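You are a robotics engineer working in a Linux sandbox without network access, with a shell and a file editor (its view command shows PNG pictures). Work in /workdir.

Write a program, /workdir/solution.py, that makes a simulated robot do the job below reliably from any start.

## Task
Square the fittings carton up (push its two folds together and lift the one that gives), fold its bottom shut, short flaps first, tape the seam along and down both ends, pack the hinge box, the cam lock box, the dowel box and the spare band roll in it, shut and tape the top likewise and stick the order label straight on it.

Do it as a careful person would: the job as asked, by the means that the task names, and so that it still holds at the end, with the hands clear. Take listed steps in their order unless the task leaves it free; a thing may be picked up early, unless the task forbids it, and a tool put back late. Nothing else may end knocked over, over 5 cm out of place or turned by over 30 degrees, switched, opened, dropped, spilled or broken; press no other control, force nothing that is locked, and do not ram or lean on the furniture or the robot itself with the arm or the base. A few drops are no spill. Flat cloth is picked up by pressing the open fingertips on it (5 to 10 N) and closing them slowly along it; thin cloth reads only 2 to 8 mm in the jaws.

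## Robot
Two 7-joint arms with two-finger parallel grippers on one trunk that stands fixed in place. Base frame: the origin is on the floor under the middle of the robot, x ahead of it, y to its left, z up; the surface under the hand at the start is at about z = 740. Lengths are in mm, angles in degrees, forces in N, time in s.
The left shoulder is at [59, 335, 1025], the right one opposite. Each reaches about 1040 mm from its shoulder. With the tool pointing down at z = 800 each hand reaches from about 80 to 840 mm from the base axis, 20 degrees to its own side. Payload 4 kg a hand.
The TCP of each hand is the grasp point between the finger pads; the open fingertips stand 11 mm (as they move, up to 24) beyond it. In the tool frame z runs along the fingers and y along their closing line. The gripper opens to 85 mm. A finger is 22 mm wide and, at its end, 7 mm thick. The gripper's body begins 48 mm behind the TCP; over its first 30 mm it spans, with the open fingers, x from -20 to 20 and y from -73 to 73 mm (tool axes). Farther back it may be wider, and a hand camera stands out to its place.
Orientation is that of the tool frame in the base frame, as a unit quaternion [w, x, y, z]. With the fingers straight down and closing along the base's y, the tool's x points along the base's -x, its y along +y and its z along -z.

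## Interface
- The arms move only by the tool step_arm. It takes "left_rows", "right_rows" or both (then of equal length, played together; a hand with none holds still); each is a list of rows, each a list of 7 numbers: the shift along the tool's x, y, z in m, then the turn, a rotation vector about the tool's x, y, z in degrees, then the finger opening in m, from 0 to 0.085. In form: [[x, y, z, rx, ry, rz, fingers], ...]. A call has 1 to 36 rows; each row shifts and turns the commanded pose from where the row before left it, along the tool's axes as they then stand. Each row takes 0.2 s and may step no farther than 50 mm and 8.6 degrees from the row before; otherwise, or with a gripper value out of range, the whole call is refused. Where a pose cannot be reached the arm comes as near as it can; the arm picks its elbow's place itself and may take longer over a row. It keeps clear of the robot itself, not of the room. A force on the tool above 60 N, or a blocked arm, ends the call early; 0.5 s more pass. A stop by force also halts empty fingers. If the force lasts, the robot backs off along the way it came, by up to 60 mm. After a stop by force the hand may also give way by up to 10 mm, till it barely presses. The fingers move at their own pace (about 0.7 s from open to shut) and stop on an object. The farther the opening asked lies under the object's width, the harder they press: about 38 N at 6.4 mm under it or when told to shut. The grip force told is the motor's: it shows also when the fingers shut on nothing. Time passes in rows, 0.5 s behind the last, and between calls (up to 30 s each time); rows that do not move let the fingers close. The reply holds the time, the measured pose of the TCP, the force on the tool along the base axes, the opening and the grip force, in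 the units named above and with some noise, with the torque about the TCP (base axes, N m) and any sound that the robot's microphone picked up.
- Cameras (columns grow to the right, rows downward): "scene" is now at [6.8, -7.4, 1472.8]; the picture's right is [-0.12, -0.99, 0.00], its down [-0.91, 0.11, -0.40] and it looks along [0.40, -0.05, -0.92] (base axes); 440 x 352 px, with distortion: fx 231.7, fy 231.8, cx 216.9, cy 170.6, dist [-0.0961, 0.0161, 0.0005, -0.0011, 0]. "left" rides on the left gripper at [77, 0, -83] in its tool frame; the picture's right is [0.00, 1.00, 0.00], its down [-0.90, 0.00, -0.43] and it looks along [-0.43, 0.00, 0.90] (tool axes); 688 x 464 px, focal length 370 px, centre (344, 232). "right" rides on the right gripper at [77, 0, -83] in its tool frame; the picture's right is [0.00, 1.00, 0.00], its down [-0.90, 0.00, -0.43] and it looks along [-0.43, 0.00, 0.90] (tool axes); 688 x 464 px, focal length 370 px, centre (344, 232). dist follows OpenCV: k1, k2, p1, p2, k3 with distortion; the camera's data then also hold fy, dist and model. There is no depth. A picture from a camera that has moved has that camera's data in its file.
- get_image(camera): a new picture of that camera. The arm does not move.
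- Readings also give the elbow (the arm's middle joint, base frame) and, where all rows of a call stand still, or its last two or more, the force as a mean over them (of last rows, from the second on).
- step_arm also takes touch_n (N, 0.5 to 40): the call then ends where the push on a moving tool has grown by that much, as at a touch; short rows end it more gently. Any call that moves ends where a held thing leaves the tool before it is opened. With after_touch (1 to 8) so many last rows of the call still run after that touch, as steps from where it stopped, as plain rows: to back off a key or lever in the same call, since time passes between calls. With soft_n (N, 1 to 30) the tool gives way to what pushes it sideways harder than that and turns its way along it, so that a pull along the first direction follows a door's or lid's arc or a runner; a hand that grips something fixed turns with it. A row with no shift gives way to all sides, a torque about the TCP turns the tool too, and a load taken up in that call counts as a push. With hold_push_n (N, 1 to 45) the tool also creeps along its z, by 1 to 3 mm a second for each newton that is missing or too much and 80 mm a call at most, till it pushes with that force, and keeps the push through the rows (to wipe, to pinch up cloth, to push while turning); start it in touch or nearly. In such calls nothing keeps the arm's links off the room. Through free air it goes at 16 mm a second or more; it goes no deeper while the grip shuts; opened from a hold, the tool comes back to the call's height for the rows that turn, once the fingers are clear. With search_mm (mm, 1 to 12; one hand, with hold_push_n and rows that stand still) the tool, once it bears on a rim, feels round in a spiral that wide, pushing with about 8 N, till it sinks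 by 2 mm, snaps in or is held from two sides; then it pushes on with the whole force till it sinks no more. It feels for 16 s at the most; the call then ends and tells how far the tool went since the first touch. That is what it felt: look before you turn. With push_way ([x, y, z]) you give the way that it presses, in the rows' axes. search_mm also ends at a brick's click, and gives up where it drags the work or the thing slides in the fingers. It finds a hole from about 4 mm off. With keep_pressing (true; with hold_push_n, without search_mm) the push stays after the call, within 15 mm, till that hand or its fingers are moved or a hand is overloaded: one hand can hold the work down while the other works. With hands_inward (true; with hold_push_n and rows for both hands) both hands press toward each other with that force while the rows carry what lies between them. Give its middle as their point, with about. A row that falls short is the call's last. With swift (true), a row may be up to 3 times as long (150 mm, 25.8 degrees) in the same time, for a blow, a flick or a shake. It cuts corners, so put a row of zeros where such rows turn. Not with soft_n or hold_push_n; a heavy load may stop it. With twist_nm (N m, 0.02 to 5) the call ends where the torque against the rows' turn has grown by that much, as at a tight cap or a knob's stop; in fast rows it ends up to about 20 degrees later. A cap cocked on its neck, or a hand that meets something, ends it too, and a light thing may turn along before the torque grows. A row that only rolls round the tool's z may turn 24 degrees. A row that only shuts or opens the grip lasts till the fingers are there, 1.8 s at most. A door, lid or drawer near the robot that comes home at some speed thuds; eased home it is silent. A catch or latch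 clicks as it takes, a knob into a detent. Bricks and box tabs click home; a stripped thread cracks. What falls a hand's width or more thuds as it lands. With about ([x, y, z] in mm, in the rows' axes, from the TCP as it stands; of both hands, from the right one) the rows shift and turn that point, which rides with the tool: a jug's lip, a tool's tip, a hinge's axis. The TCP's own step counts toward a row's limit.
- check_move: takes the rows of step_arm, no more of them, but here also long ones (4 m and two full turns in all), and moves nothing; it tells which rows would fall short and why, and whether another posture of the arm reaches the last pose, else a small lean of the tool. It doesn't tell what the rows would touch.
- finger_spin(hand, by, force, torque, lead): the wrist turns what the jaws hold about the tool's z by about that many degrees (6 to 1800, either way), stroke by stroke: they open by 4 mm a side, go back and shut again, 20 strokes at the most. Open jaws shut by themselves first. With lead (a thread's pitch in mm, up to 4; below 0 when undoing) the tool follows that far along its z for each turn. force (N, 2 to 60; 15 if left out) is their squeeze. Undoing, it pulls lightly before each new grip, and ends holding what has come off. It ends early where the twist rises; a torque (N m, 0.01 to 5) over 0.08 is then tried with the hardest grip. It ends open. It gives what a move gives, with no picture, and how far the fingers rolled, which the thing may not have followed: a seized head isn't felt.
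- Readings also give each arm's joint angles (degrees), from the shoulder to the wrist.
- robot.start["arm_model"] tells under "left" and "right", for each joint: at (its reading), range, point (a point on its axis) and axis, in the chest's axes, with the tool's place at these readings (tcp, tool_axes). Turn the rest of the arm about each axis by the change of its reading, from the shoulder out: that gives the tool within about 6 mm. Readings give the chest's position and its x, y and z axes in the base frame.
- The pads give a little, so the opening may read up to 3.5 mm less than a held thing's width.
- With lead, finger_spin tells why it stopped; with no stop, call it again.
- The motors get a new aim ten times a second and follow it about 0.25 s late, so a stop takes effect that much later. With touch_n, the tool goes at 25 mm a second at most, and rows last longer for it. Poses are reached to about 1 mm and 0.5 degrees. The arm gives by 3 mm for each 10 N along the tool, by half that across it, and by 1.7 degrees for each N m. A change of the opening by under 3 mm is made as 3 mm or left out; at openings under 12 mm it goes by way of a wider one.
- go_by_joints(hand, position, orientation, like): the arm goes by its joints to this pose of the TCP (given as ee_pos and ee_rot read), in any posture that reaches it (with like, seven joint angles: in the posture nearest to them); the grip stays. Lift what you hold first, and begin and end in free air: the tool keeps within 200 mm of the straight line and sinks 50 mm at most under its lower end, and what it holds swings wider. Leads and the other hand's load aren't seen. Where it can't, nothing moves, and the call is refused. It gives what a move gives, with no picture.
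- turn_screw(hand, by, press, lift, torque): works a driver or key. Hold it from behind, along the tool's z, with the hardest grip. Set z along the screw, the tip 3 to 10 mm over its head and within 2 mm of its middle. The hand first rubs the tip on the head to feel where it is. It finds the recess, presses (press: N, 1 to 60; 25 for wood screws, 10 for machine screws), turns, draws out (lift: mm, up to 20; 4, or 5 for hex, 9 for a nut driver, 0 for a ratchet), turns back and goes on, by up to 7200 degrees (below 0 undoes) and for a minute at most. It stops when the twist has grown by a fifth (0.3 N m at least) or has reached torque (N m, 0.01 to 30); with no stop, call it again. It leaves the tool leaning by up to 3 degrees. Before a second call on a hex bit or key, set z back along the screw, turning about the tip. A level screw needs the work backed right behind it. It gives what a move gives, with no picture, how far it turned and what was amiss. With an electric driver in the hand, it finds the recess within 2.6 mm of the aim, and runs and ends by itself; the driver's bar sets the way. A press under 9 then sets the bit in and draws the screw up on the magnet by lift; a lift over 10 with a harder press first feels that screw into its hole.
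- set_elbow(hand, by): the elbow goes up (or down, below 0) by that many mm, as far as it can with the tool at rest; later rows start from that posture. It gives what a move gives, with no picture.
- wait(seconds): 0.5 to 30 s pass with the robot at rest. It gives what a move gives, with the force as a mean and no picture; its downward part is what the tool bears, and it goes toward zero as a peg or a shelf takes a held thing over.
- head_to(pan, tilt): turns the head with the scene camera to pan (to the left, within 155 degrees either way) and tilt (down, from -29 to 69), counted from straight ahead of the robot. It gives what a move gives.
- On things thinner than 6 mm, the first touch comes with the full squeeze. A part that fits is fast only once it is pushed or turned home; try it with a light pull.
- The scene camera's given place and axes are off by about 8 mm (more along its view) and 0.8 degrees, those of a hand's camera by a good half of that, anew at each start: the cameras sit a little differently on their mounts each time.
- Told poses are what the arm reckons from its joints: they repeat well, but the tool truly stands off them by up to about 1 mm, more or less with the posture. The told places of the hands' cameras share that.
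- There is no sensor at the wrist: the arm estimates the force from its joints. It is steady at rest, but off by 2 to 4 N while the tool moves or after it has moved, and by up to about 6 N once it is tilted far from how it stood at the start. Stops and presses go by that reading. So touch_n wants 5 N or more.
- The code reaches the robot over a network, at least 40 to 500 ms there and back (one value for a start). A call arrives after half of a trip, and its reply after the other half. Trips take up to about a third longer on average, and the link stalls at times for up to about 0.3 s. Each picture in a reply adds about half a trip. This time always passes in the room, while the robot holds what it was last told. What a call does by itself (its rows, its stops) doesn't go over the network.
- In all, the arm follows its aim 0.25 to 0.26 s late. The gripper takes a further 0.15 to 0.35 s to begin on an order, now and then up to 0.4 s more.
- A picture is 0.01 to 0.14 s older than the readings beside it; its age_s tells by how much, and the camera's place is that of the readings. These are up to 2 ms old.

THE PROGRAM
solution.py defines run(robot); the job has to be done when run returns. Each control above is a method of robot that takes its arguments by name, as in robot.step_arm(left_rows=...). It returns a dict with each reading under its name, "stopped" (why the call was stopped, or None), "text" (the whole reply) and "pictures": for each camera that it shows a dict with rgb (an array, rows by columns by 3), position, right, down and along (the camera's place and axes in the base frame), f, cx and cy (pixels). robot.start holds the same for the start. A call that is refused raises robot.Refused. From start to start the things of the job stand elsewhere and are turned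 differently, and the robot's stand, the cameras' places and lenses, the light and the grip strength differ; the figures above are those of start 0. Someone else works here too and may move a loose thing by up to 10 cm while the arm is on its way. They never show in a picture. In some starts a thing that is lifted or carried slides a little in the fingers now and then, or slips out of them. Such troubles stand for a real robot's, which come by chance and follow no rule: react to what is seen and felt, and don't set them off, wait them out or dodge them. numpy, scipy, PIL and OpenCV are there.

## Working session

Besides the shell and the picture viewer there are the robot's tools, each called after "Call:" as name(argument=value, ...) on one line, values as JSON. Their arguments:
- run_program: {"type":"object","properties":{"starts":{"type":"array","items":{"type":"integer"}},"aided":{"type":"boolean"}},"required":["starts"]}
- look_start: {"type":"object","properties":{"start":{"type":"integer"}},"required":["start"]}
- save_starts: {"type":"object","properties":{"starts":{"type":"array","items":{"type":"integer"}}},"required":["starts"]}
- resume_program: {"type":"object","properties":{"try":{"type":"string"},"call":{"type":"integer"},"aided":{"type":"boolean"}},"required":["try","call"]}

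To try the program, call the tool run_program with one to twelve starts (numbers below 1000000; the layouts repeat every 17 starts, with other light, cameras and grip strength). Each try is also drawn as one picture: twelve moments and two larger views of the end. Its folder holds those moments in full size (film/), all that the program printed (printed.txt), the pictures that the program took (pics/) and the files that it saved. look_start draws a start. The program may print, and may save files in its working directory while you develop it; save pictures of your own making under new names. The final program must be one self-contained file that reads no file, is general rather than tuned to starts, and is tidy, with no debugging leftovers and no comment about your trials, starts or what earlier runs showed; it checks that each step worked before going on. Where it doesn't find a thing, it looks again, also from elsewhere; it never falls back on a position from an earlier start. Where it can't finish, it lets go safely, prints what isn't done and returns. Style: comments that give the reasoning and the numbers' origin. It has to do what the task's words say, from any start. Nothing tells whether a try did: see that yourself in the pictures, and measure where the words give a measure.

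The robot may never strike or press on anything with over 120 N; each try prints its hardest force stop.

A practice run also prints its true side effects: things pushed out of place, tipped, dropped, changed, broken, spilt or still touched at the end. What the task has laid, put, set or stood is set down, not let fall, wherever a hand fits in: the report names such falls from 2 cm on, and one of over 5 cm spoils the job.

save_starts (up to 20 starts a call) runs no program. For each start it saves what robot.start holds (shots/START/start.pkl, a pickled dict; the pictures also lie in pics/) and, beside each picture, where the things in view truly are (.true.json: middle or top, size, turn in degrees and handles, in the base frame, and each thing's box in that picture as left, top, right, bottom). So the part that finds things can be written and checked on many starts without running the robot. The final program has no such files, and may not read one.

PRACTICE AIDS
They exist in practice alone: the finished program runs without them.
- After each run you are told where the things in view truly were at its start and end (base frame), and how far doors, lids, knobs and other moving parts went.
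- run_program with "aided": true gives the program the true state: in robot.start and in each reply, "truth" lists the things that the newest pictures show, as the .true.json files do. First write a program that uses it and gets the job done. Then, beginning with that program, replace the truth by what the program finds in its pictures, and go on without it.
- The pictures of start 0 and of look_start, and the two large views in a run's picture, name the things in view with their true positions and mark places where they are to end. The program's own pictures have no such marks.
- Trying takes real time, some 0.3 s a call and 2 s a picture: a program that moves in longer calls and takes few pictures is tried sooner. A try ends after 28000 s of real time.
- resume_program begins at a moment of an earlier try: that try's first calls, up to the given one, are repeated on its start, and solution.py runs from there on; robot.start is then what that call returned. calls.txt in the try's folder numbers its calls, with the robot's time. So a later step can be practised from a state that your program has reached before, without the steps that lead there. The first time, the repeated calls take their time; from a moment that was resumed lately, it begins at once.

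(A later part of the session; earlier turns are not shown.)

```bash
cd /workdir; ls; wc -l src/*.py; cat mk.sh res.sh
```

```text
__pycache__
cs.py
dev
ev.sh
fake.py
feas.py
feas2.py
fit.py
fit2.py
fv.sh
kin.py
lab.py
last.sh
lay.py
lg.sh
m.py
mk.sh
pics
res.sh
runs
see.sh
sh.sh
shots
solution.py
src
src_047
src_050
src_old
start0
summ.py
summ2.py
t1.py
t2.py
t3.py
t4.py
t5.py
t6.py
tables.json
ut.py
v
vt.py
   434 src/core.py
   140 src/dbg.py
    18 src/e1.py
    21 src/e2.py
    20 src/e3.py
    18 src/e4.py
    23 src/e5.py
    19 src/e6.py
   490 src/eyes.py
   364 src/job.py
    38 src/job0.py
    33 src/plan.py
   821 src/skills.py
  2439 total
#!/bin/bash
cd /workdir; cat $(for f in "$@"; do echo src/$f.py; done) > solution.py; python3 -m py_compile solution.py
#!/bin/bash
# res.sh run call [extra src]: solution.py that resumes from that state
cd /workdir; r=$1; c=$2; shift; shift
echo "STATE = $(cat runs/$r/state$c.txt)" > src/state.py; ./mk.sh core eyes skills job dbg state "$@"
```

```bash
cd /workdir; cat src/core.py
```

```text
import math
import re
from contextlib import suppress

import cv2
import numpy as np
from scipy.optimize import least_squares, minimize
from scipy.spatial.distance import cdist
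from scipy.spatial.transform import Rotation

LEFT, RIGHT = 'left', 'right'
HANDS = (LEFT, RIGHT)
SIDE = {LEFT: 1, RIGHT: -1}
X, Y, Z = np.eye(3)
TABLE = 740.0


class Trouble(Exception):
    """A step did not work out."""


class Slipped(Trouble):
    """What a hand carried has left its fingers."""


class FellShort(Trouble):
    """A hand did not get where it was sent."""


class Refusal(Trouble):
    """The robot would not make a move."""


def expect(good, what):
    if not good:
        raise Trouble(what)


# ---------------------------------------------------------------- geometry

def vec(*a):
    return np.array(a, float)


def norm(v):
    return float(np.linalg.norm(v))


def unit(v):
    return np.asarray(v, float) / norm(v)


def sin(a):
    return math.sin(math.radians(a))


def cos(a):
    return math.cos(math.radians(a))


def wrap(a, period=360):
    return (a + period / 2) % period - period / 2


def heading(yaw):
    return vec(cos(yaw), sin(yaw), 0)


def yaw_of(v):
    return math.degrees(math.atan2(v[1], v[0]))


def turned(axis, angle):
    return Rotation.from_rotvec(unit(axis) * math.radians(angle)).as_matrix()


def rotvec(R):
    return Rotation.from_matrix(R).as_rotvec()


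def matrix(rv):
    return Rotation.from_rotvec(rv).as_matrix()


def skew(vectors):
    """The matrices of the cross products with these vectors."""
    return np.tensordot(vectors, [[[0, 0, 0], [0, 0, -1], [0, 1, 0]], [[0, 0, 1], [0, 0, 0], [-1, 0, 0]],
                                  [[0, -1, 0], [1, 0, 0], [0, 0, 0]]], 1)


def frame(z, x):
    """Tool axes with the fingers along z and the camera on the side of x."""
    z = unit(z)
    x = unit(x - z * (z @ x))
    return np.column_stack([x, np.cross(z, x), z])


def leaning(way, angle):
    """Direction of fingers that point down and, by angle, toward way."""
    return -Z * cos(angle) + way * sin(angle)


def tip_length(opening):
    """How far the fingertips stand beyond the TCP; they swing on an arc."""
    return float(np.interp(opening, [0, 20, 40, 60, 85], [23, 23.5, 21.8, 18, 10.3]))


def by_tip(point, R, opening=0):
    """The pose that has the middle between the fingertips at point."""
    return point - R[:, 2] * tip_length(opening), R, opening


def shifted(pose, by):
    return (pose[0] + by,) + tuple(pose[1:])


def despite(slide, pose):
    """The pose that brings a thing which has slid in the fingers to where it would be at pose."""
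    R = pose[1] @ turned(Y, -slide[2])
    return (pose[0] - R @ (slide[0], 0, slide[1]), R) + tuple(pose[2:])


class Place:
    """A thing's middle and yaw; u runs along it and w across, to the left of u."""

    def __init__(self, x, y, z, yaw):
        self.middle, self.yaw = vec(x, y, z), yaw
        self.u, self.w = heading(yaw), heading(yaw + 90)

    def at(self, u=0, w=0, z=0):
        return self.middle + u * self.u + w * self.w + z * Z

    def put(self, points):
        """From the thing's own axes into the robot's."""
        return self.middle + points @ np.array([self.u, self.w, Z])

    def near(self, other, mm, deg):
        return norm((other.middle - self.middle)[:2]) < mm and abs(wrap(other.yaw - self.yaw, 180)) < deg

    def but(self, z=None, yaw=None):
        return Place(*self.middle[:2], self.middle[2] if z is None else z, self.yaw if yaw is None else yaw)

    def toward(self, other, f):
        return Place(*self.middle + f * (other.middle - self.middle), self.yaw + f * (other.yaw - self.yaw))

    def facing(self, yaw):
        """The same place of a symmetric thing, with u as near to yaw as can be."""
        return self.but(yaw=yaw + wrap(self.yaw - yaw, 180))


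# ---------------------------------------------------------------- the arms

UPPER_ARM, FOREARM, WRIST = 421.0, 315.0, 308.0     # by the arm model; the last is from the wrist's bend to the TCP
END_MARGIN = vec(20, 15, 20, 6, 20, 12, 20)         # degrees that each joint should stay off its ends
NEAR, FAR = 250, 730    # wrist to shoulder, with the elbow at the ends of its range


class Arm:
    """Kinematics from the robot's own arm model, to choose poses that it can follow."""

    def __init__(self, model, chest):
        self.q0 = vec(*model['at'])
        self.limit, self.middle = np.max(model['range'], 1), np.mean(model['range'], 1)
        self.points = np.array(model['point']) + chest
        self.axes = np.array([unit(a) for a in model['axis']])
        self.cross = skew(self.axes)
        self.tcp = vec(*model['tcp']) + chest
        self.tool = matrix(rotvec(np.array(model['tool_axes']).T))
        self.shoulder = self.points[1]
        self.wall = -700        # y of the wall on the right

    def forward(self, q):
        R, t, points, axes = np.eye(3), np.zeros(3), [], []
        for p, a, K, d in zip(self.points, self.axes, self.cross, np.radians(q - self.q0)):
            points.append(R @ p + t)
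            axes.append(R @ a)
            R = R @ (np.eye(3) + math.sin(d) * K + (1 - math.cos(d)) * K @ K)
            t = points[-1] - R @ p
        return R @ self.tcp + t, R @ self.tool, np.array(points), np.array(axes)

    def _jacobian(self, q):
        p, R, points, axes = self.forward(q)
        return p, R, np.vstack([np.einsum('ijk,ik->ji', skew(axes), p - points) / 300, axes.T])

    def follow(self, q, pose):
        """The joints at pose and the miss in mm, if the arm goes there from q by the least joint motion, as it does."""
        for _ in range(12):
            p, R, J = self._jacobian(q)
            miss = np.r_[(pose[0] - p) / 300, rotvec(pose[1] @ R.T)]
            if norm(miss) < .005:
                break
            dq = J.T @ np.linalg.solve(J @ J.T + 1e-4 * np.eye(6), miss * min(1, .25 / norm(miss)))
            q = np.clip(q + np.degrees(dq), -self.limit + 2 * self.middle, self.limit)
        return q, 300 * norm(miss)

    def swivel(self, q):
        """How far the elbow is swung outward from straight up, about the line from shoulder to wrist."""
        points = self.forward(q)[2]
        line = unit(points[5] - points[1])
        up = unit(Z - line * line[2])
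        elbow = points[3] - points[1]
        return math.degrees(math.atan2(elbow @ np.cross(up, line) * np.sign(self.shoulder[1]), elbow @ up))

    def postures(self, pose, bend=1):
        """Joint angles for a pose with the elbow swung out by various angles, and the wrist bent that way (1 or -1).

        They are worked out for an arm without its small offsets, which stands straight up at zero, and then refined."""
        out = pose[0] - WRIST * pose[1][:, 2] - self.shoulder
        line, d = unit(out), np.clip(norm(out), NEAR, FAR)
        up = unit(Z - line * line[2])
        along = (d * d + UPPER_ARM ** 2 - FOREARM ** 2) / (2 * d)
        _, upright, _, axes = self.forward(np.zeros(7))
        for swivel in (0, 15, 28, 40, 52, 65, 80):
            aside = cos(swivel) * up + sin(swivel) * np.cross(up, line) * np.sign(self.shoulder[1])
            elbow = along * line + math.sqrt(UPPER_ARM ** 2 - along ** 2) * aside
            upper, fore = frame(elbow, line), frame(d * line - elbow, -elbow)
            a, b, c = Rotation.from_matrix(fore.T @ pose[1] @ upright.T).as_euler('ZYZ', True)
            q = vec(*Rotation.from_matrix(upper).as_euler('ZYZ', True), math.degrees(math.acos(upper[:, 2] @ fore[:, 2])),
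                    a + 90 - 90 * bend, bend * b, c + 90 - 90 * bend)
            q, miss = self.follow(wrap(q) * np.sign(axes.sum(1)), pose)
            if miss < 2 and (abs(q - self.middle) < self.limit - self.middle - 3).all():
                yield q

    def strain(self, q, poses):
        """How badly the arm follows the poses from q: misses, joints near their ends, the elbow near the wall
        or the table, inward or far out, the upper arm so upright that the shoulder may go over, and the forearm turned over."""
        worst = 0
        for pose in poses:
            q, miss = self.follow(q, pose)
            ends = np.maximum(0, abs(q - self.middle) - (self.limit - self.middle - END_MARGIN))
            swivel, joints = self.swivel(q), self.forward(q)[2]
            wall = max(0, self.wall + 90 - joints[:, 1].min(), TABLE + 190 - joints[3, 2])
            worst = max(worst, max(0, miss - 2) + (ends ** 2).sum() / 15 + (wall / 8) ** 2
                        + (max(0, 10 - swivel) / 8) ** 2 + (max(0, swivel - 50) / 20) ** 2
                        + (np.clip(16 - q[1], 0, 22) / 3.5) ** 2 + (max(0, abs(q[4]) - 105) / 12) ** 2)
        return worst

    def room(self, *poses):
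        """The least margin of the poses in mm: to the wrist's reach, and at 4 mm a degree to the end of its bend."""
        margins = []
        for p, R, *_ in poses:
            out = p - WRIST * R[:, 2] - self.shoulder
            d = np.clip(norm(out), NEAR, FAR)
            elbow = math.acos((FOREARM ** 2 + d * d - UPPER_ARM ** 2) / (2 * FOREARM * d))
            bend = math.degrees(math.acos(unit(out) @ R[:, 2]) - .8 * elbow)
            margins += [FAR - norm(out), norm(out) - NEAR - 20, 4 * (self.limit[5] - bend)]
        return min(margins)

    def within_reach(self, pose):
        """The pose, shifted toward or away from the shoulder as far as it needs."""
        out = unit(pose[0] - WRIST * pose[1][:, 2] - self.shoulder)
        tries = [shifted(pose, d * out) for d in (0, -15, 15, -30, 30, -50, 50, -75, 75, -100, 100, -130)]
        return max(tries, key=lambda t: min(self.room(t), 15))


class Body:
    """The robot, moved by absolute poses (position, axes, opening); None leaves a part as it is."""

    def __init__(self, robot):
        self.robot, self.now = robot, dict(robot.start)
        chest = vec(*self.now['chest position'])
        self.arm = {h: Arm(self.now['arm_model'][h], chest) for h in HANDS}
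        self.aim = {h: (*self.pose(h), self.opening(h)) for h in HANDS}
        self.carrying, self.width = {}, {}      # by hand: the name of the thing, and the opening on it
        self.heard = ''

    def call(self, name, **arguments):
        try:
            reply = getattr(self.robot, name)(**arguments)
        except self.robot.Refused as refusal:
            raise Refusal(f'the robot refused {name}: {refusal}')
        self.now.update(reply)
        self.heard += ' '.join(re.findall('heard:(.*)', reply['text']))
        stop = reply.get('stopped') or ''
        if stop:    # any stop sets the aims of both hands to where they are
            self.aim = {h: (*self.pose(h), self.aim[h][2]) for h in HANDS}
        for h in self.carrying:
            if ('left the tool' in stop and h + ' hand' in stop or self.now[h + '_grip_force'] < 4
                    or self.opening(h) < self.width[h] / 2 - 1):
                raise Slipped(f'the {self.carrying.pop(h)} slipped out of the fingers')
        return reply

    def hold(self, hand, name):
        self.carrying[hand], self.width[hand] = name, self.opening(hand)

    def pose(self, hand):
        w, x, y, z = self.now[hand + '_ee_rot']
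        return vec(*self.now[hand + '_ee_pos']), Rotation.from_quat([x, y, z, w]).as_matrix()

    def opening(self, hand):
        return self.now[hand + '_opening']

    def joints(self, hand):
        return vec(*self.now[hand + '_joint angles'])

    def force(self, hand):
        return vec(*self.now[hand + '_wrist_force'])

    def lag(self, hand):
        """How far the tool is held off its aim: about 0.7 mm per newton, and less noisy than the force."""
        return self.pose(hand)[0] - self.aim[hand][0]

    def wait(self, seconds):
        self.call('wait', seconds=seconds)

    def _rows(self, ways, mm, deg):
        """Cuts ways of equal length into steps of at most mm and deg."""
        rows, last = [], dict(self.aim)
        for goals in zip(*ways.values()):
            legs, n = {}, 1
            for h, goal in zip(ways, goals):
                new = tuple(a if b is None else b for a, b in zip(last[h], (*goal, None, None)))
                shift, turn = new[0] - last[h][0], rotvec(last[h][1].T @ new[1])
                n = max(n, math.ceil(max(norm(shift) / mm, math.degrees(norm(turn)) / deg) - 1e-6))
                legs[h], last[h] = (last[h], shift, turn, new[2]), new
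            rows += [{h: (old[0] + shift * k / n, old[1] @ matrix(turn * k / n), opening)
                      for h, (old, shift, turn, opening) in legs.items()} for k in range(1, n + 1)]
        return rows

    def move(self, mm=40, deg=7, rest=1, touch=None, **ways):
        """Moves the named hands together through a pose or a list of poses each.

        Returns whether it ended at a touch."""
        ways = {h: way if isinstance(way, list) else [way] for h, way in ways.items()}
        rows = self._rows(ways, mm, deg)
        rows += rows[-1:] * rest
        stops = 0
        while rows:
            before, batch = dict(self.aim), {h + '_rows': [] for h in rows[0]}
            for row in rows[:36]:
                for h, (p, R, opening) in row.items():
                    p0, R0, _ = self.aim[h]
                    step = [*R0.T @ (p - p0) / 1000, *np.degrees(rotvec(R0.T @ R)), min(opening, 85) / 1000]
                    batch[h + '_rows'].append([float(v) for v in step])
                    self.aim[h] = row[h]
            stop = self.call('step_arm', **batch, **({'touch_n': touch} if touch else {}))['stopped']
            if not stop:
                rows = rows[36:]
                continue
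            if touch and 'as much as was asked' in stop:
                return True
            expect('left the tool' in stop and stops < 4, stop)
            # Two fingertips that only rested on card count as a grip too: go on from there.
            stops += 1
            done = re.search(r'row (\d+)', stop)
            rows = [{**before, **row} for row in rows[min(int(done[1]) if done else len(rows), len(rows), 36) - 1:]]
            rows = self._rows({h: [rows[0][h]] for h in HANDS}, mm, deg) + rows[1:]
        short = [h for h in ways if norm(self.lag(h)) > 24]
        for h in short:
            self.aim[h] = (*self.pose(h), self.aim[h][2])
        if short:
            raise FellShort(f'the {short[0]} hand did not get where it was sent')
        return False

    def feel(self, **ways):
        """Moves slowly where nothing should be, and stops at a push of 12 N, well over the reading's drift."""
        expect(not self.move(mm=5, deg=3, touch=12, **ways), 'something is in the way')

    def shift(self, opening=None, mm=40, rest=1, **shifts):
        ways = {h: (self.aim[h][0] + by, None, opening) for h, by in shifts.items()}
        return self.move(mm=mm, rest=rest, **ways)

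    def grip(self, hand, opening):
        self.move(rest=3, **{hand: (None, None, opening)})

    def route(self, hand, goal):
        """The strain and the poses of a way to goal through free air, rolling the way round that suits the wrist."""
        arm, (p0, R0, _) = self.arm[hand], self.aim[hand]
        axis = np.cross(R0[:, 2], goal[1][:, 2])
        tilt = axis / (norm(axis) + 1e-9) * math.atan2(norm(axis), R0[:, 2] @ goal[1][:, 2])
        roll = yaw_of(((matrix(tilt) @ R0).T @ goal[1])[:, 0])
        routes = []
        for r in (roll, roll - math.copysign(360, roll)):
            way = [arm.within_reach((p0 + f * (goal[0] - p0), matrix(f * tilt) @ R0 @ turned(Z, f * r), *goal[2:]))
                   for f in np.arange(1, 8) / 8] + [goal]
            routes.append((arm.strain(self.joints(hand), way) + abs(r) / 100, way))
            if routes[0][0] < 4:
                break
        return min(routes, key=lambda route: route[0])

    def by_joints(self, hand, pose, like):
        """Where that is refused, the arm has to find a posture as it goes."""
        try:
            self.call('go_by_joints', hand=hand, position=pose[0].tolist(), like=like.tolist(),
                      orientation=np.roll(Rotation.from_matrix(pose[1]).as_quat(), 1).tolist())
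            self.aim[hand] = (*pose[:2], self.aim[hand][2])
        except Refusal:
            pass

    def settle(self, hand, poses):
        """In free air: takes the posture from which the arm follows these poses best, if that gains anything."""
        arm, q, here = self.arm[hand], self.joints(hand), self.aim[hand]
        now = arm.strain(q, poses)
        if now < 2:
            return
        options = [(arm.strain(other, poses) + norm(other - q) / 100, other, here)
                   for bend in (1, -1) for other in arm.postures(here, bend)
                   if abs(other - q).max() < 100 or norm(arm.forward((q + other) / 2)[0] - here[0]) < 70]
        # Turning the wrist over swings the tool wide, so that is done high over the table and away from the other hand.
        raised = [arm.within_reach(shifted(here, f * max(0, 1150 - here[0][2]) * Z)) for f in (1, .5)]
        high = next((pose for pose in raised if arm.strain(q, [(p, here[1]) for p in np.linspace(here[0], pose[0], 6)])
                     < arm.strain(q, [here]) + 15), here)
        alone = all(norm(high[0] - self.aim[h][0]) > 220 for h in HANDS if h != hand)
        if alone and hand not in self.carrying and min([now] + [option[0] for option in options]) > 8:
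            options += [(arm.strain(other, [here] + poses) + 5, other, high)
                        for bend in (1, -1) for other in arm.postures(high, bend)]
        strain, best, pose = min(options, key=lambda option: option[0], default=(now, q, here))
        if strain < now - 1:
            if pose is not here:
                self.move(**{hand: pose})
            self.by_joints(hand, pose, best)
            if pose is not here:
                self.move(rest=2, **{hand: here})

    def fly(self, **goals):
        """Takes each hand through free air to a pose, or to the first of a list, ready for the rest of it."""
        goals = {h: goal if isinstance(goal, list) else [goal] for h, goal in goals.items()}
        ways = {}
        for h, poses in goals.items():
            strain, ways[h] = self.route(h, poses[0])
            if strain > 9:
                self.settle(h, ways[h] + poses[1:])
        try:
            self.move(mm=48, deg=8.4, rest=2, **ways)
        except FellShort:
            # A joint has come to its end. High over the table, an empty hand may go on by its joints.
            for h, (goal, *_) in goals.items():
                postures = list(self.arm[h].postures(goal))
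                if postures and h not in self.carrying and min(goal[0][2], self.aim[h][0][2]) > TABLE + 200:
                    self.by_joints(h, goal, min(postures, key=lambda q: self.arm[h].strain(q, [goal])))
            self.move(rest=2, **{h: poses[0] for h, poses in goals.items()})
        for h, poses in goals.items():
            self.settle(h, poses)
            self.aim[h] = (*self.pose(h), self.aim[h][2])       # relative rows add up small errors
```

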